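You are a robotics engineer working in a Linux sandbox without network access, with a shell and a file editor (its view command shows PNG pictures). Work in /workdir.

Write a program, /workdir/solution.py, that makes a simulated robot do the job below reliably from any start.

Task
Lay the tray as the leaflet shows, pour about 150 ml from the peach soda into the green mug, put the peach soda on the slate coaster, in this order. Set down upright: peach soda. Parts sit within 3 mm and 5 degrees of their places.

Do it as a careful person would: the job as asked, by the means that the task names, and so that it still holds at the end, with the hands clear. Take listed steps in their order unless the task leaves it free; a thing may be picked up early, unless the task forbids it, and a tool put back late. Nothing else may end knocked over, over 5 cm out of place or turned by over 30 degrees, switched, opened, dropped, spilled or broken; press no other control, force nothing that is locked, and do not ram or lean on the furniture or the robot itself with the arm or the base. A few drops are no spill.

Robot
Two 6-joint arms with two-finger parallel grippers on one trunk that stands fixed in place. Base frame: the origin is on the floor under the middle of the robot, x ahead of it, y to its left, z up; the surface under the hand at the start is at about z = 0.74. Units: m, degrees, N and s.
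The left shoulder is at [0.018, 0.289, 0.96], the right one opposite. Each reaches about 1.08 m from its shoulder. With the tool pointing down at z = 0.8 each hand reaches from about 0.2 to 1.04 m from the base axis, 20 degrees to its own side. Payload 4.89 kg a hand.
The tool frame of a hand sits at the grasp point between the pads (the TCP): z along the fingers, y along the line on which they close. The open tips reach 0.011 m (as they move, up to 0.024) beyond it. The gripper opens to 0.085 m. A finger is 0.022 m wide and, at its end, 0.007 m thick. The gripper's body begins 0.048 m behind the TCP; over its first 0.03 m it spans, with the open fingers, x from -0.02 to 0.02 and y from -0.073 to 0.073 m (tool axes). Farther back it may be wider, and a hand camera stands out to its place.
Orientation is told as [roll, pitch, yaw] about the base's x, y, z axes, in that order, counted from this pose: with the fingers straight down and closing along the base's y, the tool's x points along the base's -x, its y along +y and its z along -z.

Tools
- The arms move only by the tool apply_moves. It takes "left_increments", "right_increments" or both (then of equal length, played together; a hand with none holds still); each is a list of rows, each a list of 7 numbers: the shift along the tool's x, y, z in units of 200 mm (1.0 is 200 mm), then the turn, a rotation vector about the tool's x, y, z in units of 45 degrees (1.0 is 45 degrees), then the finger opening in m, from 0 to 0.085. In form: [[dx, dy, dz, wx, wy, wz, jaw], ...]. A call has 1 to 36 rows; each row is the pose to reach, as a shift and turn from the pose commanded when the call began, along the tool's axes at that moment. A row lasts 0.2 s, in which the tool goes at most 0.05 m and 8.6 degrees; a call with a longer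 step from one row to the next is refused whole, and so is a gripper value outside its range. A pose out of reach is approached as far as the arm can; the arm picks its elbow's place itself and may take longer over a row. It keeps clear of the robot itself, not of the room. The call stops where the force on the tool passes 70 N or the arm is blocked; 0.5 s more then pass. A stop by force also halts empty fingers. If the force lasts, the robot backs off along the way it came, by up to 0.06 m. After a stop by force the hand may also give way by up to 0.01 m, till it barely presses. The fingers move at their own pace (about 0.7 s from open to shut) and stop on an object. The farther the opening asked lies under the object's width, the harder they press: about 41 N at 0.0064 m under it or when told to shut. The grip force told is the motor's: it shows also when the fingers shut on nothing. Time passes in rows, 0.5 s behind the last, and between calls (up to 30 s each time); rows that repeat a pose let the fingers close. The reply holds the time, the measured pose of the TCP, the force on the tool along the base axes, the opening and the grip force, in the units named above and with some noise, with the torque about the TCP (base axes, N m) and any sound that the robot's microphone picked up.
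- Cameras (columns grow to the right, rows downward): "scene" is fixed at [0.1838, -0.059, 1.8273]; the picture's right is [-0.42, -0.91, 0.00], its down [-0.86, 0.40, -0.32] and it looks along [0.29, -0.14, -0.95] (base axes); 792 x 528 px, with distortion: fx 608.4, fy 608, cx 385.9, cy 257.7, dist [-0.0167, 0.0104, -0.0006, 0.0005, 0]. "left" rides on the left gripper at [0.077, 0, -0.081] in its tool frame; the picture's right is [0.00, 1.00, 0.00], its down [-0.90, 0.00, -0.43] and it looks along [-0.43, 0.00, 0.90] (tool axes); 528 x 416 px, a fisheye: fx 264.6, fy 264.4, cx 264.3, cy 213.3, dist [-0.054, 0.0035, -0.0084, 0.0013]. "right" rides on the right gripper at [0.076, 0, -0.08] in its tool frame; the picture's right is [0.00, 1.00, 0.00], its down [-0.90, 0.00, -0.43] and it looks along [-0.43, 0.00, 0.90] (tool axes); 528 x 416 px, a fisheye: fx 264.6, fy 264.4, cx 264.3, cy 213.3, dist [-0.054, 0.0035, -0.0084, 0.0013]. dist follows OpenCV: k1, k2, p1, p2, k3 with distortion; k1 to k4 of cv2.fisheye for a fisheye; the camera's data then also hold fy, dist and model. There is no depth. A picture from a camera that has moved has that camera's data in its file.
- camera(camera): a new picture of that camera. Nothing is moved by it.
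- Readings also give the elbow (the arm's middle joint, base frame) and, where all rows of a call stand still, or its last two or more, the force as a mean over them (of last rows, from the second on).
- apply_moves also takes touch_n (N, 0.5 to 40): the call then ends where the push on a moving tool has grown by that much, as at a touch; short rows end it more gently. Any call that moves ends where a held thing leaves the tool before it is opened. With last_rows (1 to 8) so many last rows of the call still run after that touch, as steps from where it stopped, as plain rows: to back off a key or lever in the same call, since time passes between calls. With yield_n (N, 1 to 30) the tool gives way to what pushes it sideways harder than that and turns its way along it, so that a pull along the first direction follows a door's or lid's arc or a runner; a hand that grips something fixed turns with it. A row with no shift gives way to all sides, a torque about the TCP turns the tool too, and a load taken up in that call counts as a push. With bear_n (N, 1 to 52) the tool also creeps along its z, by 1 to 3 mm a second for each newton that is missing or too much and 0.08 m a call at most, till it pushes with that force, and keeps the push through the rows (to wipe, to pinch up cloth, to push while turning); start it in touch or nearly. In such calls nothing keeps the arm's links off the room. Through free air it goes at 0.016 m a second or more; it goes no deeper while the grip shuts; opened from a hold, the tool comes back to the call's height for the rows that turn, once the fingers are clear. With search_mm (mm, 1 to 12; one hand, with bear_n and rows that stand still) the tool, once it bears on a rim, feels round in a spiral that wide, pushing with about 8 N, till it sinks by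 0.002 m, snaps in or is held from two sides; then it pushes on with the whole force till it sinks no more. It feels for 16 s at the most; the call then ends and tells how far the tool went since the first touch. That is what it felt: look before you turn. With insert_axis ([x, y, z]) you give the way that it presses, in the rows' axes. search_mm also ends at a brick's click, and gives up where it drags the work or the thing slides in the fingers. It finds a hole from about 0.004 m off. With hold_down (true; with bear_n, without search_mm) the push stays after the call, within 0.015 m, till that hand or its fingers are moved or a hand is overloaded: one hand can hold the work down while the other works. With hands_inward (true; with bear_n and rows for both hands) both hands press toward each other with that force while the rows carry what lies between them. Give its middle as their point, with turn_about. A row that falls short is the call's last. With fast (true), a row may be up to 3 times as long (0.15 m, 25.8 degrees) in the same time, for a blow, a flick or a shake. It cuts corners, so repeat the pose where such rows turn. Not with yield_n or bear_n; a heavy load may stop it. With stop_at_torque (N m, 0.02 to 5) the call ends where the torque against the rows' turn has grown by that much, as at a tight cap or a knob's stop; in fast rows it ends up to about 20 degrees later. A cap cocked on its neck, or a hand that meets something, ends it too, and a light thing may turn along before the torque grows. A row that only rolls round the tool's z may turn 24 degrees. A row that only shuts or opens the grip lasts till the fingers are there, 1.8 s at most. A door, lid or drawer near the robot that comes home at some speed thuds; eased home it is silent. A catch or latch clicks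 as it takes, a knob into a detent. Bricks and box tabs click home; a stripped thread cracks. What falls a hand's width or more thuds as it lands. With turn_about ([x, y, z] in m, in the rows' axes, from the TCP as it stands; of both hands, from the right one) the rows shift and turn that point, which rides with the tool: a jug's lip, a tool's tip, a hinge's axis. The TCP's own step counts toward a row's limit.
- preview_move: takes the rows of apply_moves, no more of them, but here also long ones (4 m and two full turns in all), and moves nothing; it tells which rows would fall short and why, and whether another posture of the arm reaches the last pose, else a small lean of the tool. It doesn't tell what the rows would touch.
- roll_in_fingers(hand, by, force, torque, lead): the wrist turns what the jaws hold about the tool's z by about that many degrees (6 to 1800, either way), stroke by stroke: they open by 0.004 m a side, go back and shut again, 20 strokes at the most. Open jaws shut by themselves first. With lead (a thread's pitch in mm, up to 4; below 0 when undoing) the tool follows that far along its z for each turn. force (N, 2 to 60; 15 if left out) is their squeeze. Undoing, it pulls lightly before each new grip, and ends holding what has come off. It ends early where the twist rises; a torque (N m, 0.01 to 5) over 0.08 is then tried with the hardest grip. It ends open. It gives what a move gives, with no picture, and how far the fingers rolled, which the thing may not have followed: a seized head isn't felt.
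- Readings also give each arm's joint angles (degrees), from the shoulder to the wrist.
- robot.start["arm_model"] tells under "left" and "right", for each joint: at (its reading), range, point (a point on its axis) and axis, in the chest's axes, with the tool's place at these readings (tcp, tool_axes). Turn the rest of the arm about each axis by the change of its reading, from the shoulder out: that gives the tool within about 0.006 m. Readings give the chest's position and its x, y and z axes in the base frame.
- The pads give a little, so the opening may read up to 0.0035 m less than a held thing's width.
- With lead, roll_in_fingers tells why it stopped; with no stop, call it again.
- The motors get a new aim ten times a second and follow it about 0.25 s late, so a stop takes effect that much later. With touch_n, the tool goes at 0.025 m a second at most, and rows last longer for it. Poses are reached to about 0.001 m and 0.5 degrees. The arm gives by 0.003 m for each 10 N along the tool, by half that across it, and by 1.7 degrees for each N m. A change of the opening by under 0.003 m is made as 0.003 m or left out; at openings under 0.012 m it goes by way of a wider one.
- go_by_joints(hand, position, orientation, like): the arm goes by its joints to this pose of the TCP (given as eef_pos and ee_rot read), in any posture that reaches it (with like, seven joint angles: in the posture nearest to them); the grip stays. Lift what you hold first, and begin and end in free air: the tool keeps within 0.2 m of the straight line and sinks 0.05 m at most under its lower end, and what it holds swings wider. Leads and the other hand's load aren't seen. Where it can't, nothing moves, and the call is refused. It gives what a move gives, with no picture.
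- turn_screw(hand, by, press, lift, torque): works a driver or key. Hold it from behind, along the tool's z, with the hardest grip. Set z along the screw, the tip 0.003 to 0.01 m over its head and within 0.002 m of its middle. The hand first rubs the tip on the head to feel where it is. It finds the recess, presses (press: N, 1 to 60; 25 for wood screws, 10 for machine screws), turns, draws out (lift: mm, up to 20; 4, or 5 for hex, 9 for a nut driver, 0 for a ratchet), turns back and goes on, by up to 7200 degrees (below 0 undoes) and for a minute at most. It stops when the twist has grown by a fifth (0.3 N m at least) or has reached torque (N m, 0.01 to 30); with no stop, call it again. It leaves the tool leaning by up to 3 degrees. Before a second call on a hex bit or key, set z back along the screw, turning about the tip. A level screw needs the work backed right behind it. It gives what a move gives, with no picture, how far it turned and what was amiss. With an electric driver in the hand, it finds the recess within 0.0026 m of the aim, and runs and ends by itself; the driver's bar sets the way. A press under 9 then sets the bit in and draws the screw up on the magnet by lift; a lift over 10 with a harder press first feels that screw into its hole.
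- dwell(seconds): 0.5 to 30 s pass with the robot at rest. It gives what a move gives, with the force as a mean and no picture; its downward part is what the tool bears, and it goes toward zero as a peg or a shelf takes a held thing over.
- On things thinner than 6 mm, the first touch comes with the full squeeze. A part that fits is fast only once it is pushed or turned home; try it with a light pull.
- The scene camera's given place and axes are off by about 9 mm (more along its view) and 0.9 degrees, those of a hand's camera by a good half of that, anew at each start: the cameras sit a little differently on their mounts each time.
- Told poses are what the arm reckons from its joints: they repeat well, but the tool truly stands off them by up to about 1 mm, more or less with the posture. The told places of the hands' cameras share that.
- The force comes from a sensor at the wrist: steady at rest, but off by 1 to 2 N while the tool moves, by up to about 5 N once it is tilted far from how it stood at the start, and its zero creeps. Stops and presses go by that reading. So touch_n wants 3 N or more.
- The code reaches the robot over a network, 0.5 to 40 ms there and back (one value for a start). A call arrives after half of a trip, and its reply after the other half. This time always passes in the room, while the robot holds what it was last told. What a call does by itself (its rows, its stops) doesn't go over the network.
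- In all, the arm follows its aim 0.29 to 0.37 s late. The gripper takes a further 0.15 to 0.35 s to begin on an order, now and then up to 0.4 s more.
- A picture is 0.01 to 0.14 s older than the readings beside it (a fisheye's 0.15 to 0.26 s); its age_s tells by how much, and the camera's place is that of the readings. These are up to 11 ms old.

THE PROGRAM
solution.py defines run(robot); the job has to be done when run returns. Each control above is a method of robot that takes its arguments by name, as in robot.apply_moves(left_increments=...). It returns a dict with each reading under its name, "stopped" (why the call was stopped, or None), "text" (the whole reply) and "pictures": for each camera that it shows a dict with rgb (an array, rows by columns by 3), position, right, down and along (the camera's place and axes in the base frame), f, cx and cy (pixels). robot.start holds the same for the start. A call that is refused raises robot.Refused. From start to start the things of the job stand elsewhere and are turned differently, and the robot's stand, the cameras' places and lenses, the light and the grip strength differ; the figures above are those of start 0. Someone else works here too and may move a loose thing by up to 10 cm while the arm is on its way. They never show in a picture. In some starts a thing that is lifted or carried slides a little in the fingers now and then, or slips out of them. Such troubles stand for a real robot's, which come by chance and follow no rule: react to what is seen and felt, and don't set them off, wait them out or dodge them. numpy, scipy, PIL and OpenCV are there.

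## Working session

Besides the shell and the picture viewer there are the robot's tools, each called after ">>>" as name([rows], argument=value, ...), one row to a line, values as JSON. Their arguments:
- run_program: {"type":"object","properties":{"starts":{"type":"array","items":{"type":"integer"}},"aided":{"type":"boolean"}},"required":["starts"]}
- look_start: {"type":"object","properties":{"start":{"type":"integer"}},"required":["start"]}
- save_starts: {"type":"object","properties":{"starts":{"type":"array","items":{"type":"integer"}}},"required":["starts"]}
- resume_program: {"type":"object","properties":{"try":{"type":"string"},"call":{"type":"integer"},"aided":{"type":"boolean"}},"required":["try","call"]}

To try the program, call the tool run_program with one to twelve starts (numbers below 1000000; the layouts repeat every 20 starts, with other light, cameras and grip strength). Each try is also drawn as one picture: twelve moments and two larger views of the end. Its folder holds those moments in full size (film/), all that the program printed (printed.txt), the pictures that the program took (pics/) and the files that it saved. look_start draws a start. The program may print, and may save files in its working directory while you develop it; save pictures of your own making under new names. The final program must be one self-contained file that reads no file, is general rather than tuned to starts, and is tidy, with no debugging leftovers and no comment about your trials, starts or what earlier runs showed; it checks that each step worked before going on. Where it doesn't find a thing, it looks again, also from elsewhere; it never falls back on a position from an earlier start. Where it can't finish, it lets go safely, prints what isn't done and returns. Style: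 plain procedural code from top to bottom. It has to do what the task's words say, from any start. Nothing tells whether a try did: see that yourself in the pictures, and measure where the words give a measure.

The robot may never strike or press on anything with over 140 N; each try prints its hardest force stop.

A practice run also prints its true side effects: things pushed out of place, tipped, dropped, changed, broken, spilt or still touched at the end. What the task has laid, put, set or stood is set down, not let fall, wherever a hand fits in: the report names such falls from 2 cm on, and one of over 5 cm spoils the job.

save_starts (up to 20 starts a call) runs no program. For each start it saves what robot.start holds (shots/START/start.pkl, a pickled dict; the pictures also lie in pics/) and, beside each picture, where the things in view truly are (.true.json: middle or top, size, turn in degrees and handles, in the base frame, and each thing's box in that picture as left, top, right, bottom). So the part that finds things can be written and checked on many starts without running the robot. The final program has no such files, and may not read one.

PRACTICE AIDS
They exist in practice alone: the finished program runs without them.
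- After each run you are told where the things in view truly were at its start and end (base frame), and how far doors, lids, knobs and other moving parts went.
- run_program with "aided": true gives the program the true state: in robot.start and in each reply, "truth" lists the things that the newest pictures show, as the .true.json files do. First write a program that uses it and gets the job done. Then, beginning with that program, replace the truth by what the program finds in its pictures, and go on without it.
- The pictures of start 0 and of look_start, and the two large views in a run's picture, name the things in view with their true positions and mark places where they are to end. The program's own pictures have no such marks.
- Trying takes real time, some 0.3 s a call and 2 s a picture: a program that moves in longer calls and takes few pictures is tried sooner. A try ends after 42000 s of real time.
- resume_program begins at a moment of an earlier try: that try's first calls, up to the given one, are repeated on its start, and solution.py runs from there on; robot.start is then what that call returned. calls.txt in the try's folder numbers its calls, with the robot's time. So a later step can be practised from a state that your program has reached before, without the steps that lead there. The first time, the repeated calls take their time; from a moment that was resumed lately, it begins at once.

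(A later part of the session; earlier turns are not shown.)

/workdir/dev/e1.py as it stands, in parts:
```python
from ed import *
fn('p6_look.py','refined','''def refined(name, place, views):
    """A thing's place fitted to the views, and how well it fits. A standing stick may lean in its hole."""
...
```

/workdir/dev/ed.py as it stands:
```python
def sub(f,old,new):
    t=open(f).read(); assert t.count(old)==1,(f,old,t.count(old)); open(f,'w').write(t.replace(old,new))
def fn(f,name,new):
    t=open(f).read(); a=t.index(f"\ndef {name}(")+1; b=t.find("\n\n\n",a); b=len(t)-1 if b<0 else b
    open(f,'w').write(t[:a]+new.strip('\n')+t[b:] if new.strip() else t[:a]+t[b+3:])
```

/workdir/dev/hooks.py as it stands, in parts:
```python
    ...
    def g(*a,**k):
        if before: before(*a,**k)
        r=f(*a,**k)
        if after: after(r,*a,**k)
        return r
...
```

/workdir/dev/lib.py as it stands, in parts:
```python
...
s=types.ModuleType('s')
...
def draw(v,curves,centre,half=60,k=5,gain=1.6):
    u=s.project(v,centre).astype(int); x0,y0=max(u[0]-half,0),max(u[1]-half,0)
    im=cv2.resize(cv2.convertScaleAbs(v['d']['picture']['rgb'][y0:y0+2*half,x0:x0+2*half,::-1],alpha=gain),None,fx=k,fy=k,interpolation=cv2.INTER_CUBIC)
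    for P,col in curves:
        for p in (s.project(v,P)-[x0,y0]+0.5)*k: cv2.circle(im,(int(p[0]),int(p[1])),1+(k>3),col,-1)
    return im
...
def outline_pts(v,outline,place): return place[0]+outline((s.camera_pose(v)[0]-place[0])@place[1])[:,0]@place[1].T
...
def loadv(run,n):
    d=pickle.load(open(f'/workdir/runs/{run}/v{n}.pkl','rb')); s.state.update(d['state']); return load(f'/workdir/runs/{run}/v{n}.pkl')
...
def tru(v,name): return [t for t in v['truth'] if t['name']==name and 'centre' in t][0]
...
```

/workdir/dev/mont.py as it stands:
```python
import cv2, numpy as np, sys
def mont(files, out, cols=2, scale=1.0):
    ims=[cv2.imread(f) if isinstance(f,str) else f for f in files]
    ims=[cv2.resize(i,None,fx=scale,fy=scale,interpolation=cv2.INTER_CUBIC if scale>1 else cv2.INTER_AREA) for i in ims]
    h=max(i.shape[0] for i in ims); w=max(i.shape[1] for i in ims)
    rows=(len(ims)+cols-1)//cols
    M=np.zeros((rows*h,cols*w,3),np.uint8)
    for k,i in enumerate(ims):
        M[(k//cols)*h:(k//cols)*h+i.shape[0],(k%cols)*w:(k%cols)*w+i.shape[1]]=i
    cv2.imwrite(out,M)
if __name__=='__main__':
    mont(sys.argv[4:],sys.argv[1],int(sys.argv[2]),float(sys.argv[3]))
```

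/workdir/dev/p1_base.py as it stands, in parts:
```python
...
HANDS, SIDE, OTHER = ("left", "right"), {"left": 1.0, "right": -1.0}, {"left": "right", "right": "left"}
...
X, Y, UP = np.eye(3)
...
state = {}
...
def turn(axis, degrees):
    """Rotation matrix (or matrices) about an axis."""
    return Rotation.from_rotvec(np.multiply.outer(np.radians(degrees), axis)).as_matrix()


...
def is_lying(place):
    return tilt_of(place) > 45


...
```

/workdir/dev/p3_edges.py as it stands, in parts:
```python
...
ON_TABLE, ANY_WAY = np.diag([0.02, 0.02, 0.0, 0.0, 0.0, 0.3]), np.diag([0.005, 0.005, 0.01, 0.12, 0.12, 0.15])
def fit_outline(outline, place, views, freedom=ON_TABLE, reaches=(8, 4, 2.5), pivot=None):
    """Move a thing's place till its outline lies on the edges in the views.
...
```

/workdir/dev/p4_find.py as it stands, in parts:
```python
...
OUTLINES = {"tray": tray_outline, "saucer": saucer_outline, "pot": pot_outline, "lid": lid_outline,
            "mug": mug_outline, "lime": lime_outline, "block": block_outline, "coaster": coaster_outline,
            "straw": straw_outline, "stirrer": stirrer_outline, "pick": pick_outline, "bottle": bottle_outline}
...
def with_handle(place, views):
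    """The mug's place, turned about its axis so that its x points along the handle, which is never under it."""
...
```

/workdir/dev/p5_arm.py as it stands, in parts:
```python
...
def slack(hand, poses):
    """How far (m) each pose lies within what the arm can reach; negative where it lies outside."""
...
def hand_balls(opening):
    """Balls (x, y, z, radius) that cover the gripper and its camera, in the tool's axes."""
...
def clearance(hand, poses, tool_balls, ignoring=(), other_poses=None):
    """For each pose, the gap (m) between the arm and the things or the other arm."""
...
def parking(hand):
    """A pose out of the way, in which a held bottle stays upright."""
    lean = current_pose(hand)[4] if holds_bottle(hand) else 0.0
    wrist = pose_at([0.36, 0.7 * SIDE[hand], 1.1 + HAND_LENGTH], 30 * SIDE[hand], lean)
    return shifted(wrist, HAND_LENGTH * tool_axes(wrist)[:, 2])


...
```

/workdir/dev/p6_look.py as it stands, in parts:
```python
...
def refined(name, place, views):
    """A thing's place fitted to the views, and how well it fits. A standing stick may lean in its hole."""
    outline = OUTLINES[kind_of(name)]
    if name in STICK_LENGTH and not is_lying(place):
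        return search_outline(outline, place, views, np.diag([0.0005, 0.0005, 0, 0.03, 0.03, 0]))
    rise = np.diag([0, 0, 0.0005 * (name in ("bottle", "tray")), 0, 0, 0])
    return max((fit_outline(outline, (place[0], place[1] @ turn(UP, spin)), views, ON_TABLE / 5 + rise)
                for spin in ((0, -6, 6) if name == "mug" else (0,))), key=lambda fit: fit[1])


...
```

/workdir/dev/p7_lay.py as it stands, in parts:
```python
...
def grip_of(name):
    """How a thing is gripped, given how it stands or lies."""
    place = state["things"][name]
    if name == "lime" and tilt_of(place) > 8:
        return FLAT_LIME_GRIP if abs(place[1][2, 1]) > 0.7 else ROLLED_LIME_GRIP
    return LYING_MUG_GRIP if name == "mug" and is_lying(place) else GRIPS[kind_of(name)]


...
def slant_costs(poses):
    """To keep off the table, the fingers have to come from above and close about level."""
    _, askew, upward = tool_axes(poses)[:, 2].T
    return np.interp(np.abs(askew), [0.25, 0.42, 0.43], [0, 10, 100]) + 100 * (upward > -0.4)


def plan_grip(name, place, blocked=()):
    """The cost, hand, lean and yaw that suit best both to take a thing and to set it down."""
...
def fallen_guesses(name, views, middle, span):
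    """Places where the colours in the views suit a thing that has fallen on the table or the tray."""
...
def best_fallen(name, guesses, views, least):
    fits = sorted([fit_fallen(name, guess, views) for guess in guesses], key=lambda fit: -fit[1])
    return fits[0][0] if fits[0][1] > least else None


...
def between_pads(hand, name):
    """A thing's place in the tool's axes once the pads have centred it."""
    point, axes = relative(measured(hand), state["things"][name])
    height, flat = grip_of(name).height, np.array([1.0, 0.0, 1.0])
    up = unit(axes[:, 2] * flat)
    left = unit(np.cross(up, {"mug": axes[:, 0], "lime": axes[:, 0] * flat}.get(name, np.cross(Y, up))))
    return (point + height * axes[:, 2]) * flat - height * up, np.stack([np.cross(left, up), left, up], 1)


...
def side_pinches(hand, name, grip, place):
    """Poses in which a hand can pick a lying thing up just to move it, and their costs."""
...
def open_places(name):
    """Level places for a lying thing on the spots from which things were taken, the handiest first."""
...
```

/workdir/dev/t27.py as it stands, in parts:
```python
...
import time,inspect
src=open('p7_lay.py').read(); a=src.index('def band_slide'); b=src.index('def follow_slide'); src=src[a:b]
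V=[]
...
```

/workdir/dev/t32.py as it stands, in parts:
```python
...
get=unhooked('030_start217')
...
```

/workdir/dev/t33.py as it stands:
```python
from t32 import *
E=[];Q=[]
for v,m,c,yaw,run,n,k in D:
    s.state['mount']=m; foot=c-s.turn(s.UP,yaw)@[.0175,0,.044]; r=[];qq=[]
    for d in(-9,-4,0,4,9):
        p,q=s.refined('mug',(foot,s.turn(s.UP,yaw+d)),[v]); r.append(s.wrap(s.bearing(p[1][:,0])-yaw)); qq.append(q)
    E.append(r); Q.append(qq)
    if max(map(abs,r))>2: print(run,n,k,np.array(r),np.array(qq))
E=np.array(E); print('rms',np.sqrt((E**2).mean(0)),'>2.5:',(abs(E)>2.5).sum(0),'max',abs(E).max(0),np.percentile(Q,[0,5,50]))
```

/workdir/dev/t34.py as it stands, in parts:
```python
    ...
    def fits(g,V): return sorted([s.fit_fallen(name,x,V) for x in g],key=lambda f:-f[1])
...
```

>>> run_program(starts=[150,151,152,153,155,156,157,158], aided=true)

```text
start 150: the program ran to its end; ended at 145 s after 58 calls; force stops 0; side effects: none; picture: runs/032_start150/film.png
truly, at the start (base frame, m): cork saucer middle [0.369, 0.151, 0.748], turned 154.0 degrees; cork saucer middle [0.347, -0.059, 0.748], turned -174.0 degrees; green mug middle [0.387, 0.266, 0.784], turned -2.0 degrees; lime slice middle [0.374, 0.364, 0.78], turned 36.0 degrees; olive pot middle [0.476, -0.429, 0.765], turned 44.0 degrees; olive pot lid middle [0.579, -0.257, 0.756], turned 28.0 degrees; steel straw middle [0.671, 0.245, 0.826], turned -73.0 degrees; stirrer middle [0.643, 0.341, 0.816], turned -73.0 degrees; olive pick middle [0.657, 0.293, 0.792], turned -73.0 degrees; peach soda middle [0.477, -0.317, 0.847], turned -68.0 degrees; slate coaster top [0.619, -0.387, 0.748], turned -69.0 degrees; straw block middle [0.657, 0.293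, 0.758], turned -73.0 degrees; slate coaster middle [0.619, -0.387, 0.744], turned -69.0 degrees; garnish dish middle [0.402, 0.385, 0.76], turned -54.0 degrees
truly, at the end (base frame, m): cork saucer middle [0.523, 0.072, 0.757], turned 124.0 degrees; cork saucer middle [0.347, -0.059, 0.748], turned -174.0 degrees; green mug middle [0.361, 0.31, 0.793], turned 12.0 degrees; lime slice middle [0.375, 0.372, 0.78], turned 39.0 degrees; olive pot middle [0.476, -0.429, 0.765], turned 44.0 degrees; olive pot lid middle [0.579, -0.257, 0.756], turned 28.0 degrees; steel straw middle [0.671, 0.245, 0.826], turned -73.0 degrees; stirrer middle [0.643, 0.341, 0.816], turned -73.0 degrees; olive pick middle [0.657, 0.293, 0.792], turned -73.0 degrees; peach soda middle [0.477, -0.317, 0.847], turned -68.0 degrees; slate coaster top [0.619, -0.387, 0.748], turned -69.0 degrees; bottle cap middle [0.363, -0.464, 0.748], turned 174.0 degrees
drops ['mug', 'lime']
The mug slipped out of the fingers.
Stopped, as the mug lies where no hand can take it. Not done: lay the mug, lay the pot, lay the lime, lay the lid, lay the straw, lay the stirrer, lay the pick, check the tray, pour the soda, put the bottle on the coaster, the last check.

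start 151: the program ran to its end; ended at 121 s after 52 calls; force stops 0; side effects: none; picture: runs/032_start151/film.png
truly, at the start (base frame, m): cork saucer middle [0.562, 0.312, 0.748], turned 47.0 degrees; cork saucer middle [0.462, -0.203, 0.748], turned 170.0 degrees; green mug middle [0.867, 0.396, 0.784], turned 60.0 degrees; lime slice middle [0.475, 0.493, 0.78], turned -29.0 degrees; olive pot middle [0.654, -0.227, 0.765], turned -43.0 degrees; olive pot lid middle [0.511, -0.412, 0.756], turned -64.0 degrees; steel straw middle [0.661, 0.3, 0.826], turned -91.0 degrees; stirrer middle [0.662, 0.4, 0.816], turned -91.0 degrees; olive pick middle [0.661, 0.35, 0.792], turned -91.0 degrees; peach soda middle [0.467, 0.07, 0.847], turned -53.0 degrees; slate coaster top [0.69, -0.359, 0.748], turned 162.0 degrees
truly, at the end (base frame, m): cork saucer middle [0.623, 0.121, 0.757], turned 20.0 degrees; cork saucer middle [0.462, -0.203, 0.748], turned 170.0 degrees; green mug middle [0.757, 0.298, 0.768], turned 160.0 degrees; lime slice middle [0.475, 0.493, 0.78], turned -29.0 degrees; olive pot middle [0.654, -0.227, 0.765], turned -43.0 degrees; olive pot lid middle [0.511, -0.412, 0.756], turned -64.0 degrees; steel straw middle [0.656, 0.306, 0.826], turned -95.0 degrees; stirrer middle [0.662, 0.402, 0.817], turned -92.0 degrees; olive pick middle [0.658, 0.355, 0.792], turned -95.0 degrees; peach soda middle [0.467, 0.07, 0.847], turned -53.0 degrees; slate coaster top [0.69, -0.359, 0.748], turned 162.0 degrees; garnish dish middle [0.506, 0.476, 0.76], turned -119.0 degrees
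drops ['mug', 'lime']
The mug slipped out of the fingers.
Stopped, as the mug lies where no hand can take it. Not done: lay the mug, lay the pot, lay the lime, lay the lid, lay the straw, lay the stirrer, lay the pick, check the tray, pour the soda, put the bottle on the coaster, the last check.

start 152: the program ran to its end; ended at 301 s after 136 calls; force stops 0; side effects: none; picture: runs/032_start152/film.png
truly, at the start (base frame, m): cork saucer middle [0.622, 0.634, 0.748], turned -175.0 degrees; cork saucer middle [0.508, 0.143, 0.748], turned -69.0 degrees; green mug middle [0.667, 0.407, 0.784], turned 138.0 degrees; lime slice middle [0.484, 0.477, 0.78], turned -24.0 degrees; olive pot middle [0.491, -0.096, 0.765], turned 96.0 degrees; olive pot lid middle [0.702, -0.065, 0.756], turned 101.0 degrees; steel straw middle [0.878, 0.391, 0.826], turned -94.0 degrees; stirrer middle [0.886, 0.491, 0.816], turned -94.0 degrees; olive pick middle [0.882, 0.441, 0.792], turned -94.0 degrees; peach soda middle [0.543, -0.282, 0.847], turned 59.0 degrees; slate coaster top [0.704, -0.236, 0.748], turned -56.0 degrees; garnish dish middle [0.517, 0.463, 0.76], turned -114.0 degrees
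truly, at the end (base frame, m): cork saucer middle [0.674, 0.222, 0.757], turned -175.0 degrees; cork saucer middle [0.508, 0.143, 0.748], turned -69.0 degrees; green mug middle [0.672, 0.24, 0.797], turned 90.0 degrees; lime slice middle [0.707, 0.222, 0.841], turned 0.0 degrees; olive pot middle [0.491, -0.096, 0.765], turned 96.0 degrees; olive pot lid middle [0.702, -0.065, 0.756], turned 101.0 degrees; steel straw middle [0.888, 0.389, 0.826], turned -93.0 degrees; stirrer middle [0.893, 0.489, 0.816], turned -92.0 degrees; olive pick middle [0.89, 0.439, 0.792], turned -93.0 degrees; peach soda middle [0.543, -0.282, 0.847], turned 59.0 degrees; slate coaster top [0.704, -0.236, 0.748], turned -56.0 degrees; short slat middle [0.495, -0.89, 0.765], turned -90.0 degrees; short slat middle [0.555, -0.89, 0.765], turned -90.0 degrees; garnish dish middle [0.517, 0.463, 0.76], turned -114.0 degrees
drops ['mug', 'lime']
The mug slipped out of the fingers.
The lime slipped out of the fingers.
Stopped, as test over. Not done: check the tray, pour the soda, put the bottle on the coaster, the last check.

start 153: the program ran to its end; ended at 260 s after 122 calls; force stops 0; side effects: none; picture: runs/032_start153/film.png
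truly, at the start (base frame, m): cork saucer middle [0.497, 0.312, 0.748], turned 175.0 degrees; cork saucer middle [0.455, -0.049, 0.748], turned -4.0 degrees; green mug middle [0.625, 0.389, 0.784], turned 76.0 degrees; lime slice middle [0.469, 0.423, 0.78], turned 21.0 degrees; olive pot middle [0.593, -0.193, 0.765], turned -171.0 degrees; olive pot lid middle [0.771, -0.246, 0.756], turned -90.0 degrees; steel straw middle [0.745, 0.293, 0.826], turned -87.0 degrees; stirrer middle [0.74, 0.393, 0.816], turned -87.0 degrees; olive pick middle [0.743, 0.343, 0.792], turned -87.0 degrees; peach soda middle [0.546, -0.37, 0.847], turned -175.0 degrees; slate coaster top [0.704, -0.364, 0.748], turned -96.0 degrees
truly, at the end (base frame, m): cork saucer middle [0.623, 0.121, 0.757], turned 115.0 degrees; cork saucer middle [0.455, -0.049, 0.748], turned -4.0 degrees; green mug middle [0.623, 0.138, 0.797], turned 89.0 degrees; lime slice middle [0.658, 0.12, 0.841], turned 0.0 degrees; olive pot middle [0.593, -0.193, 0.765], turned -171.0 degrees; olive pot lid middle [0.771, -0.246, 0.756], turned -90.0 degrees; steel straw middle [0.745, 0.293, 0.826], turned -87.0 degrees; stirrer middle [0.74, 0.393, 0.816], turned -87.0 degrees; olive pick middle [0.743, 0.343, 0.792], turned -87.0 degrees; peach soda middle [0.546, -0.37, 0.847], turned -175.0 degrees; slate coaster top [0.704, -0.364, 0.748], turned -96.0 degrees
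drops ['mug', 'lime']
The mug slipped out of the fingers.
The lime slipped out of the fingers.
Stopped, as test over. Not done: check the tray, pour the soda, put the bottle on the coaster, the last check.

start 155: the program ran to its end; ended at 224 s after 109 calls; force stops 0; side effects: none; picture: runs/032_start155/film.png
truly, at the start (base frame, m): cork saucer middle [0.561, 0.116, 0.748], turned 70.0 degrees; cork saucer middle [0.573, -0.213, 0.748], turned -1.0 degrees; green mug middle [0.693, 0.273, 0.784], turned 151.0 degrees; lime slice middle [0.52, 0.354, 0.78], turned -9.0 degrees; olive pot middle [0.546, -0.368, 0.765], turned 10.0 degrees; olive pot lid middle [0.839, -0.222, 0.756], turned -149.0 degrees; steel straw middle [0.857, 0.214, 0.826], turned -59.0 degrees; stirrer middle [0.805, 0.3, 0.816], turned -59.0 degrees; olive pick middle [0.831, 0.257, 0.792], turned -59.0 degrees; peach soda middle [0.775, -0.458, 0.847], turned -81.0 degrees; slate coaster top [0.688, -0.279, 0.748], turned -93.0 degrees; garnish dish middle [0.555, 0.348, 0.76], turned -99.0 degrees; slate coaster middle [0.688, -0.279, 0.744], turned -93.0 degrees; straw block middle [0.831, 0.257, 0.758], turned -59.0 degrees
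truly, at the end (base frame, m): cork saucer middle [0.722, 0.073, 0.757], turned 74.0 degrees; cork saucer middle [0.573, -0.213, 0.748], turned -1.0 degrees; green mug middle [0.723, 0.089, 0.797], turned 89.0 degrees; lime slice middle [0.758, 0.072, 0.841], turned 0.0 degrees; olive pot middle [0.546, -0.368, 0.765], turned 10.0 degrees; olive pot lid middle [0.839, -0.222, 0.756], turned -149.0 degrees; steel straw middle [0.857, 0.214, 0.826], turned -59.0 degrees; stirrer middle [0.805, 0.3, 0.816], turned -59.0 degrees; olive pick middle [0.831, 0.257, 0.792], turned -59.0 degrees; peach soda middle [0.775, -0.458, 0.847], turned -81.0 degrees; slate coaster top [0.688, -0.279, 0.748], turned -93.0 degrees
drops ['mug', 'lime']
The mug slipped out of the fingers.
The lime slipped out of the fingers.
Stopped, as test over. Not done: check the tray, pour the soda, put the bottle on the coaster, the last check.

start 156: the program ran to its end; ended at 182 s after 70 calls; force stops 0; side effects: none; picture: runs/032_start156/film.png
truly, at the start (base frame, m): cork saucer middle [0.743, 0.361, 0.748], turned -4.0 degrees; cork saucer middle [0.509, 0.089, 0.748], turned -167.0 degrees; green mug middle [0.711, 0.545, 0.784], turned -135.0 degrees; lime slice middle [0.468, 0.454, 0.78], turned -10.0 degrees; olive pot middle [0.647, -0.188, 0.765], turned 144.0 degrees; olive pot lid middle [0.746, -0.166, 0.756], turned 71.0 degrees; steel straw middle [0.849, 0.364, 0.826], turned -105.0 degrees; stirrer middle [0.875, 0.461, 0.816], turned -105.0 degrees; olive pick middle [0.862, 0.413, 0.792], turned -105.0 degrees; peach soda middle [0.635, -0.333, 0.847], turned -170.0 degrees; slate coaster top [0.84, -0.301, 0.748], turned -87.0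 degrees
truly, at the end (base frame, m): cork saucer middle [0.673, 0.171, 0.757], turned -19.0 degrees; cork saucer middle [0.509, 0.089, 0.748], turned -167.0 degrees; green mug middle [0.741, 0.309, 0.774], turned -104.0 degrees; olive pot middle [0.647, -0.188, 0.765], turned 144.0 degrees; olive pot lid middle [0.746, -0.166, 0.756], turned 71.0 degrees; steel straw middle [0.849, 0.364, 0.826], turned -105.0 degrees; stirrer middle [0.875, 0.461, 0.816], turned -105.0 degrees; olive pick middle [0.862, 0.413, 0.792], turned -105.0 degrees; peach soda middle [0.635, -0.333, 0.847], turned -170.0 degrees; slate coaster top [0.84, -0.301, 0.748], turned -87.0 degrees; short slat middle [0.495, -0.94, 0.765], turned -90.0 degrees
drops ['mug', 'lime']
The mug slipped out of the fingers.
The mug slipped out of the fingers.
Stopped, as the mug lies where no hand can take it. Not done: lay the mug, lay the pot, lay the lime, lay the lid, lay the straw, lay the stirrer, lay the pick, check the tray, pour the soda, put the bottle on the coaster, the last check.

start 157: the program ran to its end; ended at 586 s after 285 calls; force stops 0; side effects: none; picture: runs/032_start157/film.png
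truly, at the start (base frame, m): cork saucer middle [0.729, 0.448, 0.748], turned 87.0 degrees; cork saucer middle [0.518, -0.159, 0.748], turned 135.0 degrees; green mug middle [0.555, 0.333, 0.784], turned 98.0 degrees; lime slice middle [0.491, 0.473, 0.78], turned 15.0 degrees; olive pot middle [0.522, 0.011, 0.765], turned -83.0 degrees; olive pot lid middle [0.846, -0.239, 0.756], turned -6.0 degrees; steel straw middle [0.852, 0.284, 0.826], turned -78.0 degrees; stirrer middle [0.83, 0.382, 0.816], turned -78.0 degrees; olive pick middle [0.841, 0.333, 0.792], turned -78.0 degrees; peach soda middle [0.711, -0.184, 0.847], turned 114.0 degrees; slate coaster top [0.692, -0.332, 0.748], turned -86.0 degrees; garnish dish middle [0.525, 0.483, 0.76], turned -75.0 degrees
truly, at the end (base frame, m): cork saucer middle [0.674, 0.173, 0.757], turned 41.0 degrees; cork saucer middle [0.518, -0.159, 0.748], turned 135.0 degrees; green mug middle [0.663, 0.158, 0.797], turned -126.0 degrees; lime slice middle [0.737, 0.171, 0.758], turned 90.0 degrees; olive pot middle [0.522, 0.011, 0.765], turned -83.0 degrees; olive pot lid middle [0.846, -0.239, 0.756], turned -6.0 degrees; steel straw middle [0.852, 0.284, 0.826], turned -78.0 degrees; stirrer middle [0.83, 0.382, 0.816], turned -78.0 degrees; olive pick middle [0.841, 0.333, 0.792], turned -78.0 degrees; peach soda middle [0.711, -0.184, 0.847], turned 114.0 degrees; slate coaster top [0.692, -0.332, 0.748], turned -86.0 degrees; short slat middle [0.495, -0.94, 0.765], turned -90.0 degrees; garnish dish middle [0.525, 0.483, 0.76], turned -75.0 degrees
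drops ['mug', 'lime']
The mug slipped out of the fingers.
The lime slipped out of the fingers.
The lime slipped out of the fingers.
The lime slipped out of the fingers.
The lime slipped out of the fingers.
Stopped, as the lime keeps slipping out of the fingers. Not done: lay the lime, lay the lid, lay the straw, lay the stirrer, lay the pick, check the tray, pour the soda, put the bottle on the coaster, the last check.

start 158: the program ran to its end; ended at 496 s after 238 calls; force stops 0; side effects: none; picture: runs/032_start158/film.png
truly, at the start (base frame, m): cork saucer middle [0.47, 0.184, 0.748], turned -139.0 degrees; cork saucer middle [0.469, -0.098, 0.748], turned -115.0 degrees; green mug middle [0.651, 0.238, 0.784], turned 100.0 degrees; lime slice middle [0.44, 0.381, 0.78], turned -10.0 degrees; olive pot middle [0.52, -0.261, 0.765], turned 139.0 degrees; olive pot lid middle [0.752, -0.288, 0.756], turned -133.0 degrees; steel straw middle [0.844, 0.238, 0.826], turned -79.0 degrees; stirrer middle [0.825, 0.336, 0.816], turned -79.0 degrees; olive pick middle [0.835, 0.287, 0.792], turned -79.0 degrees; peach soda middle [0.547, -0.392, 0.847], turned 88.0 degrees; slate coaster top [0.679, -0.414, 0.748], turned -100.0 degrees
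truly, at the end (base frame, m): cork saucer middle [0.622, 0.073, 0.757], turned -159.0 degrees; cork saucer middle [0.469, -0.098, 0.748], turned -115.0 degrees; green mug middle [0.621, 0.09, 0.797], turned 90.0 degrees; lime slice middle [0.655, 0.071, 0.841], turned 0.0 degrees; olive pot middle [0.52, -0.261, 0.765], turned 139.0 degrees; olive pot lid middle [0.752, -0.288, 0.756], turned -133.0 degrees; steel straw middle [0.844, 0.238, 0.826], turned -79.0 degrees; stirrer middle [0.825, 0.336, 0.816], turned -79.0 degrees; olive pick middle [0.835, 0.287, 0.792], turned -79.0 degrees; peach soda middle [0.547, -0.392, 0.847], turned 88.0 degrees; slate coaster top [0.679, -0.414, 0.748], turned -100.0 degrees; bottle cap middle [0.444, -0.483, 0.748], turned 180.0 degrees
drops ['mug', 'lime']
The mug slipped out of the fingers.
The lime slipped out of the fingers.
Stopped, as test over. Not done: check the tray, pour the soda, put the bottle on the coaster, the last check.
```

```bash
cd /workdir/dev; cat sl.sh; grep -v "route\|view v\|there tray" ../runs/032_start157/log.txt | awk '$1>85 && $1<345' | cut -c1-170 | sed 's/  */ /g' | head -90
```

```text
#!/bin/bash
# sl.sh run from-regex to-regex : compact slice of a log
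sed -n "/$2/,/$3/p" /workdir/runs/$1/log.txt | grep -v -E "route|slat|plan |fallen [a-z]+ 1 |there tray" | awk '$2=="view"{v=$3;next}{print v,$0}' | sed -E 's/ +/ /g; s/\[ /[/g; s/the commanded pose is now the measured one//' | cut -c1-${4:-150}
 88.7 !!fallen mug 1 [613.3 262. 821. ] tilt 97.4 yaw -54.6 | err [-7.7 -7. 35. ] ttilt 89 tyaw 49.0
 109.1 !!fallen mug 3 [615.7 262.1 818.6] tilt 88.5 yaw -20.4 | err [-5.3 -6.9 32.6] ttilt 89 tyaw 49.0
 109.1 plan mug 1 ('left', 45, 180)
 124.3 there mug q 0.65 [614.7 261.9 818.6] tilt 88.5 yaw -20.1 | err [-6.3 -7.1 32.6] ttilt 89 tyaw 49.0
 125.8 there mug q 0.69 [614.6 261.7 818.6] tilt 88.5 yaw -20.2 | err [-6.4 -7.3 32.6] ttilt 89 tyaw 49.0
 128.8 move left off [0.6 0.4 0.1] F [ 0.6 1.2 -0.2] 
 132.0 jaw left 67.0 73.6 N 18.2
 140.8 load mug q 0.54 d [0. 0. 0.] [656.5 176.5 834.1] tilt 0.5 yaw 165.3 | err [-29.5 18.5 1.1] ttilt 2 tyaw -46.0
 142.8 move left off [0.1 0.1 0.3] F [ 0.1 -0.1 -3.2] 
 145.5 move left off [ 0.9 -0.2 10.2] F [ 1.1 -0.4 -1.2] TOUCH 
 145.5 lower [ 0.9 -0.2 2.2] [-15. 44.6 -0. ]
 147.0 jaw left 85.0 85.2 N 0.0
 152.0 there mug q 0.70 [659.8 175.1 797.1] tilt 0.0 yaw 164.7 | err [-27.2 17.1 0.1] ttilt 0 tyaw -48.0
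 152.0 !!SITS NOT mug 14.94 [ 2.5 -1.8 -0.2] tilt 0.0
 152.0 plan mug 1 ('left', 0, 195)
 153.8 there mug q 0.75 [660.1 177. 797.1] tilt 0.0 yaw 158.7 | err [-26.9 19. 0.1] ttilt 0 tyaw -48.0
 155.4 there mug q 0.75 [660. 175.1 797.1] tilt 0.0 yaw 164.7 | err [-27. 17.1 0.1] ttilt 0 tyaw -48.0
 158.3 move left off [ 0.5 -0.3 -0. ] F [0.1 0. 0.3] 
 161.8 jaw left 67.0 73.2 N 17.7
 166.8 load mug q 0.38 d [0. 0. 0.] [673.5 189.5 834.6] tilt 0.2 yaw 90.5 | err [ 9.5 31.5 0.6] ttilt 0 tyaw -122.0
 168.9 move left off [ 0.5 0.2 -0.2] F [ 0. -0.1 -1.7] 
 171.8 move left off [0.4 0.2 7.9] F [-0.1 -0.2 -1.8] TOUCH 
 171.8 lower [ 0.4 0.2 -0.1] [-75. -0.2 -0. ]
 173.5 jaw left 85.0 85.2 N 0.1
 175.6 there mug q 0.75 [678. 189.3 797.3] tilt 0.0 yaw 81.3 | err [13. 31.3 0.3] ttilt 0 tyaw -123.0
 175.6 !!SITS NOT mug 1.75 [1.2 0.3 0.1] tilt 0.0
 175.6 plan mug 1 ('left', 0, 195)
 177.6 there mug q 0.71 [675.2 189.7 797.3] tilt 0.0 yaw 90.0 | err [10.2 31.7 0.3] ttilt 0 tyaw -123.0
 179.4 there mug q 0.70 [674.4 189.6 797.3] tilt 0.0 yaw 92.9 | err [ 9.4 31.6 0.3] ttilt 0 tyaw -123.0
 182.3 move left off [ 0.7 0. -0.4] F [ 0.1 -0.2 -0.1] 
 184.9 jaw left 67.0 72.8 N 18.2
 188.1 load mug q 0.45 d [0. 0. 0.] [673.6 189.3 834.1] tilt 0.3 yaw 90.5 | err [10.6 31.3 0.1] ttilt 0 tyaw -125.0
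 190.0 move left off [ 0.6 -0.2 -0. ] F [ 0.1 0. -2.1] 
 192.9 move left off [-0.6 -0.6 8.1] F [ 0.2 0.4 -1.7] TOUCH 
 192.9 lower [-0.6 -0.6 0.1] [-75.2 0.4 0. ]
 194.6 jaw left 85.0 85.2 N 0.2
 196.7 there mug q 0.74 [673.1 189.1 797.2] tilt 0.0 yaw 93.8 | err [10.1 31.1 0.2] ttilt 0 tyaw -126.0
 196.7 !!SITS NOT mug 0.76 [ 0.2 -0.3 0.1] tilt 0.0
 196.7 plan lime 0 ('left', 0, 0)
 200.9 there lime q 1.00 [491.8 473.9 780. ] tilt 0.0 yaw 15.2 | err [0.8 0.9 0. ] ttilt 0 tyaw 15.0
 202.4 there lime q 0.90 [492.2 473.8 780. ] tilt 0.0 yaw 15.1 | err [1.2 0.8 0. ] ttilt 0 tyaw 15.0
 205.4 move left off [ 0.2 0.1 -0.5] F [ 0.1 -0.2 0. ] 
 207.9 jaw left 6.3 6.8 N 0.8
 209.6 jaw left 13.7 14.0 N 0.0
 210.9 jaw left 6.3 6.8 N 2.6
 212.4 !!DROPPING lime 7
 216.8 !!SLID lime [ 49.3 64.1 168. ] ttilt 90
 216.8 move left off [-43.3 60.6 20.7] F [-0.1 0.5 -0.2] 
 218.9 !!fallen lime 1 [613.7 292. 744. ] tilt 89.8 yaw 7.5 | err [ 0.7 -1. 1. ] ttilt 90 tyaw 7.0
 233.3 !!fallen lime 3 [613.9 292.7 743.3] tilt 90.3 yaw 6.9 | err [ 0.9 -0.3 0.3] ttilt 90 tyaw 7.0
 233.3 plan lime 104 ('right', 35, 270)
 247.4 move left off [-0.4 0.7 0.3] F [ 0.1 0.3 -0.3] 
 250.0 jaw left 47.0 48.0 N 0.9
 251.5 jaw left 55.0 54.8 N 0.0
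 252.8 jaw left 47.0 47.6 N 2.1
 261.7 move left off [ 0.2 -0.3 0.4] F [ 0.1 -0.2 0.5] 
 263.1 jaw left 64.0 64.4 N 0.0
 268.6 !!fallen lime 1 [729.5 446.6 743. ] tilt 90.3 yaw 129.0 | err [ 0.5 -0.4 0. ] ttilt 90 tyaw 128.0
 283.0 !!fallen lime 3 [729.3 446.9 743.2] tilt 90.3 yaw 127.9 | err [ 0.3 -0.1 0.2] ttilt 90 tyaw 128.0
 283.0 plan lime 3 ('left', 35, 270)
 289.1 there lime q 0.93 [728.4 447.2 743.2] tilt 90.3 yaw 127.5 | err [-0.6 0.2 0.2] ttilt 90 tyaw 128.0
 290.6 there lime q 0.80 [728.6 447.3 743.2] tilt 90.3 yaw 126.5 | err [-0.4 0.3 0.2] ttilt 90 tyaw 128.0
 293.5 move left off [ 0.2 -0.7 0.2] F [2.2 2.3 0.2] 
 296.1 jaw left 47.0 48.0 N 1.6
 302.3 load lime q 0.17 d [0. 0. 0.] [709.3 170.7 888.7] tilt 0.3 yaw -0.1 | err [ 1.3 -0.3 0.7] ttilt 1 tyaw 90.0
 304.2 move left off [ 0.1 0.3 -0. ] F [ 0.5 -0.1 -1.5] 
 307.2 !!SLID lime [29.8 -0.7 94.6] ttilt 90
 307.2 move left off [-0.4 0.4 13.7] F [ 0.4 -0.9 0.6] TOUCH 
 310.5 !!fallen lime 1 [738.9 171.5 756.9] tilt 88.5 yaw 91.1 | err [ 1.9 0.5 -1.1] ttilt 90 tyaw 94.0
 325.4 !!fallen lime 3 [737.8 171.3 759.1] tilt 90.1 yaw 93.4 | err [0.8 0.3 1.1] ttilt 90 tyaw 94.0
 325.4 plan lime 120 ('left', 35, 270)
 336.6 move left off [ 0.1 0.3 -0. ] F [ 0.2 0.1 -0.2] 
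 339.5 jaw left 47.0 47.6 N 1.0
 341.0 jaw left 55.0 55.6 N 0.0
 342.5 jaw left 47.0 47.2 N 0.9
 344.0 jaw left 55.0 55.2 N 0.0
```

```bash
cd /workdir/dev && cat > /tmp/e.py <<'EOF'
import sys; sys.path.insert(0,'/workdir/dev')
from ed import *
sub('p7_lay.py','''{"mug": axes[:, 0], "lime": axes[:, 0] * flat}.get(name, np.cross(Y, up))''','''axes[:, 0] if name in ("mug", "lime") else np.cross(Y, up)''')
sub('p6_look.py','''    return max((fit_outline(outline, (place[0], place[1] @ turn(UP, spin)), views, ON_TABLE / 5 + rise)
                for spin in ((0, -6, 6) if name == "mug" else (0,))), key=lambda fit: fit[1])
''','''    fits = [fit_outline(outline, place, views, ON_TABLE / 5 + rise)]
    if name == "mug" and not is_lying(place):
        point, axes = with_handle(fits[0][0], views)[0]
        fits += [fit_outline(outline, (point, axes @ spin), views, ON_TABLE / 5) for spin in turn(UP, [-5, 0, 5])]
    return max(fits, key=lambda fit: fit[1])
''')
EOF
python3 /tmp/e.py; export OMP_NUM_THREADS=1; sed -i 's/(-9,-4,0,4,9)/(-5,0,120)/' t33.py; (timeout 500 python3 t33.py > /tmp/l.txt &) 
for r in 150 151 156; do echo == $r; ./sl.sh 032_start$r DROPPING END 140; done; for r in 152 153 155 158; do echo == $r; grep "fallen [a-z]* 3\|SITS\|plan [ml]" ../runs/032_start$r/log.txt | sed 's/  */ /g' | cut -c1-130 | grep -v saucer| head -14; done; sleep 100; cat /tmp/l.txt
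```

```text
== 150
 92.9 !!DROPPING mug 7
 97.4 !!SLID mug [-112.4 58.4 61.9] ttilt 89
 97.4 move right off [-111.2 141.1 20.5] F [-0.4 0.6 -0.2] 
v17 101.9 !!MOVED lime slice [374. 364. 780.] [0.375, 0.372, 0.78] 0
v17 101.9 !!MOVED garnish dish [402. 385. 760.] [0.404, 0.392, 0.76] 0
v20 128.5 !!fallen mug 3 [358.3 308.6 792.6] tilt 88.0 yaw -64.5 | err [-2.7 -1.4 -0.4] ttilt 89 tyaw 12.0
v20 144.7 END
== 151
 78.7 !!DROPPING mug 7
 83.1 !!SLID mug [105.2 130. 166.3] ttilt 89
 83.1 move left off [25.8 29.4 99.9] F [0.3 0.5 0. ] 
v15 87.0 !!MOVED steel straw [661. 300. 826.] [0.656, 0.306, 0.826] 0
v15 87.0 !!MOVED olive pick [661. 350. 792.] [0.658, 0.355, 0.792] 0
v15 87.0 !!MOVED straw block [661. 350. 758.] [0.658, 0.355, 0.758] 0
v18 105.9 !!fallen mug 3 [756.6 298.2 766.8] tilt 88.6 yaw 160.1 | err [-0.4 0.2 -1.2] ttilt 89 tyaw 160.0
v18 121.0 END
== 156
 86.7 !!DROPPING mug 8
 91.3 !!SLID mug [-73. 19.1 67.3] ttilt 80
 91.3 move left off [19. 150.3 20.8] F [0.2 -0.8 -0.3] 
v20 113.7 !!fallen mug 3 [747.2 303. 787.6] tilt 80.3 yaw -136.5 | err [-0.8 -0. -0.4] ttilt 80 tyaw -137.0
v20 139.8 move left off [0.1 -0.7 2.1] F [0.8 -1.4 -0.1] TOUCH 
v20 142.3 jaw left 67.0 72.4 N 30.0
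v20 143.6 move left off [-0.8 0.9 -2.1] F [0.9 -1.4 -1.2] !!stopped in row 3 (left hand): the held thing left the tool; 
v24 165.8 !!fallen mug 3 [739.7 308.9 774.4] tilt 88.5 yaw -104.2 | err [-1.3 -0.1 0.4] ttilt 89 tyaw -104.0
v24 182.3 END
== 152
 69.7 plan mug 1 ('left', 0, 195)
 107.3 !!fallen mug 3 [805. 431. 766.6] tilt 88.5 yaw 56.7 | err [ 1. -1. -1.4] ttilt 89 tyaw 57.0
 107.3 plan mug 200 ('left', 45, 300)
 167.5 !!fallen mug 3 [647.6 669.1 767.3] tilt 88.4 yaw 106.0 | err [ 0.6 -0.9 -0.7] ttilt 89 tyaw 106.0
 167.5 plan mug 0 ('left', 45, 300)
 210.5 !!SITS NOT mug 5.87 [ 0.9 1.2 -0. ] tilt 0.0
 210.5 plan mug 1 ('left', 0, 195)
 234.1 SITS mug 0.27 [-0.5 0.6 0.2] tilt 0.0
 234.1 plan lime 0 ('left', 0, 0)
 269.9 !!fallen lime 3 [627.7 295.8 778.8] tilt 0.0 yaw -5.1 | err [-0.3 -1.2 -0.2] ttilt 29 tyaw -5.0
 269.9 plan lime 3 ('left', 0, 0)
 296.7 SITS lime 0.08 [-0.2 -0.1 -0. ] tilt 0.0
== 153
 67.6 plan mug 2 ('left', 0, 180)
 117.8 !!fallen mug 3 [616.2 262.6 800.5] tilt 65.9 yaw 91.7 | err [-3.8 -0.4 0.5] ttilt 66 tyaw 64.0
 117.8 plan mug 2 ('left', 45, 180)
 165.1 !!SITS NOT mug 12.73 [ 0.8 1.7 -0. ] tilt 0.0
 165.1 plan mug 1 ('left', 0, 195)
 188.6 SITS mug 0.31 [ 0.4 -0.8 0.3] tilt 0.0
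 188.6 plan lime 0 ('left', 0, 0)
 227.4 !!fallen lime 3 [470.3 418.9 780.2] tilt 0.0 yaw 28.0 | err [-0.7 -1.1 0.2] ttilt 0 tyaw 28.0
 227.4 plan lime 0 ('left', 0, 0)
 255.5 SITS lime 0.31 [ 0.6 -0.7 0.1] tilt 0.0
== 155
 64.9 plan mug 1 ('left', 0, 195)
 120.0 !!fallen mug 3 [716.3 90.7 810.2] tilt 20.6 yaw 106.4 | err [-0.7 0.7 0.2] ttilt 20 tyaw 106.0
 120.0 plan mug 1 ('left', 0, 195)
 147.8 SITS mug 0.12 [-0.1 -0.2 0.3] tilt 0.0
 147.8 plan lime 0 ('left', 0, 0)
 190.9 !!fallen lime 3 [657.3 189. 763.7] tilt 0.0 yaw -3.5 | err [-0.7 0. -0.3] ttilt 0 tyaw -4.0
 190.9 plan lime 10 ('left', 0, 0)
 218.6 SITS lime 0.19 [0.4 0.3 0.3] tilt 0.0
== 158
 70.4 plan mug 1 ('left', 0, 195)
 109.8 !!fallen mug 3 [687.1 305.6 767.8] tilt 88.4 yaw 145.8 | err [-1.9 0.6 -0.2] ttilt 89 tyaw 145.0
 109.8 plan mug 61 ('left', 45, 300)
 185.7 !!fallen mug 3 [453.2 185.5 767.6] tilt 88.4 yaw 177.3 | err [-2.8 1.5 -0.4] ttilt 89 tyaw 177.0
 185.7 plan mug 1 ('left', 45, 300)
 322.6 plan mug 1 ('left', 45, 300)
 349.3 !!fallen mug 3 [449.4 199.2 768.3] tilt 88.6 yaw 178.8 | err [-2.6 1.2 0.3] ttilt 89 tyaw 179.0
 349.3 plan mug 1 ('left', 45, 300)
 392.0 !!SITS NOT mug 8.8 [ 0.2 -1.1 0.2] tilt 0.0
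 392.0 plan mug 1 ('left', 0, 195)
 417.3 SITS mug 0.56 [-1.5 0.8 -0.2] tilt 0.0
 417.3 plan lime 0 ('left', 0, 0)
 456.1 !!fallen lime 3 [507.4 286.3 764.2] tilt 0.0 yaw -7.1 | err [-2.6 1.3 0.2] ttilt 1 tyaw -8.0
 456.1 plan lime 0 ('left', 0, 0)
left 0.9893162393162394 [689.09  99.66 740.  ] [-2.62  3.21 -0.81  3.56  8.75 13.81]
right 0.9786324786324786 [689.48  99.97 740.  ] [ 1.88  2.17 -0.76  5.39  2.6   3.7 ]
rms [0.4 0.4 0.4] >2.5: [0 0 0] max [1.15 1.15 1.28] [0.64 0.71 0.86]
```

```bash
cd /workdir/dev && export OMP_NUM_THREADS=1; grep -v "route\|view v\|there tray" ../runs/032_start158/log.txt | awk '$1>185 && $1<232' | cut -c1-150 | sed 's/  */ /g' | head -20; cat > t36.py <<'EOF'
from lib import *
ims=[]
for a in sys.argv[2:]:
    run,n=a.split(':'); n=int(n); name=sys.argv[1]
    V=[loadv(run,k) for k in range(n-2,n+1)]; t=tru(V[-1],{'lime':'lime slice','mug':'green mug'}[name]); T=s.state['things']
    p=T[name]=s.best_fallen(name,s.fallen_guesses(name,V,t['centre'][:2],.2),V,.5); g=s.grip_of(name)
    here={h:s.side_pinches(h,name,g,p) for h in s.HANDS}; O=s.open_places(name)
    print(run,'places',len(O),{h:round(here[h][1].min()) for h in here},[(round(s.plan_grip(name,o)[0]),round(min((here[h][1]+s.side_pinches(h,name,g,o)[1]).min() for h in here))) for o in O[:8]])
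    for h in s.HANDS:
        P=here[h][0]; P=P[(s.slant_costs(P)<100)&(s.slack(h,P)>0)]
        if len(P): print(h,len(P),'room',1000*s.clearance(h,P,s.hand_balls(g.wide),[name],s.parking(s.OTHER[h])[None]).max())
    ims.append(cv2.resize(draw(V[1],[(outline_pts(V[1],s.OUTLINES[name],p),(0,0,255))],np.array(t['centre']),half=110,k=2,gain=1.4),(440,440)))
mont(ims,'/tmp/a1.png',3)
EOF
python3 t36.py mug 032_start150:20 032_start151:18 032_start156:24
```

```text
 185.7 !!fallen mug 3 [453.2 185.5 767.6] tilt 88.4 yaw 177.3 | err [-2.8 1.5 -0.4] ttilt 89 tyaw 177.0
 185.7 plan mug 1 ('left', 45, 300)
 201.6 there mug q 0.48 [454.1 186.1 767.6] tilt 88.4 yaw 177.4 | err [-1.9 2.1 -0.4] ttilt 89 tyaw 177.0
 203.2 there mug q 0.47 [454.5 186.1 767.6] tilt 88.4 yaw 177.7 | err [-1.5 2.1 -0.4] ttilt 89 tyaw 177.0
 206.1 move left off [-0. -0.1 0.3] F [ 1.4 1.4 -0.2] 
 209.4 jaw left 67.0 73.1 N 21.7
 216.4 load mug q 0.26 d [0. 0. 0.] [633.1 84.6 835. ] tilt 0.3 yaw 45.1 | err [-17.9 4.6 -6. ] ttilt 26 tyaw 49.0
 218.5 move left off [ 0.4 0.1 -0.1] F [0. 0. 1.1] 
 220.2 move left off [-0.2 0.4 18.7] F [-0.4 -0.1 2.8] TOUCH 
 223.0 move left off [-0.1 -0.3 18.3] F [-0.1 0.5 1.5] TOUCH 
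 225.7 move left off [ 0.1 -0.1 19.6] F [0.3 0.5 0.9] TOUCH 
 228.3 move left off [-0.3 0.2 19.5] F [-0.6 0.4 1.2] TOUCH 
 231.1 move left off [ 0.2 0. 18.1] F [-0.2 0.7 2.8] TOUCH 
032_start150 places 2 {'left': 202, 'right': 202} [(1, 206), (4, 211)]
032_start151 places 0 {'left': 102, 'right': 103} []
left 28 room -3.160574138757518
right 1 room -12.324926840000735
032_start156 places 0 {'left': 13, 'right': 113} []
left 9 room 20.39109607772405
```

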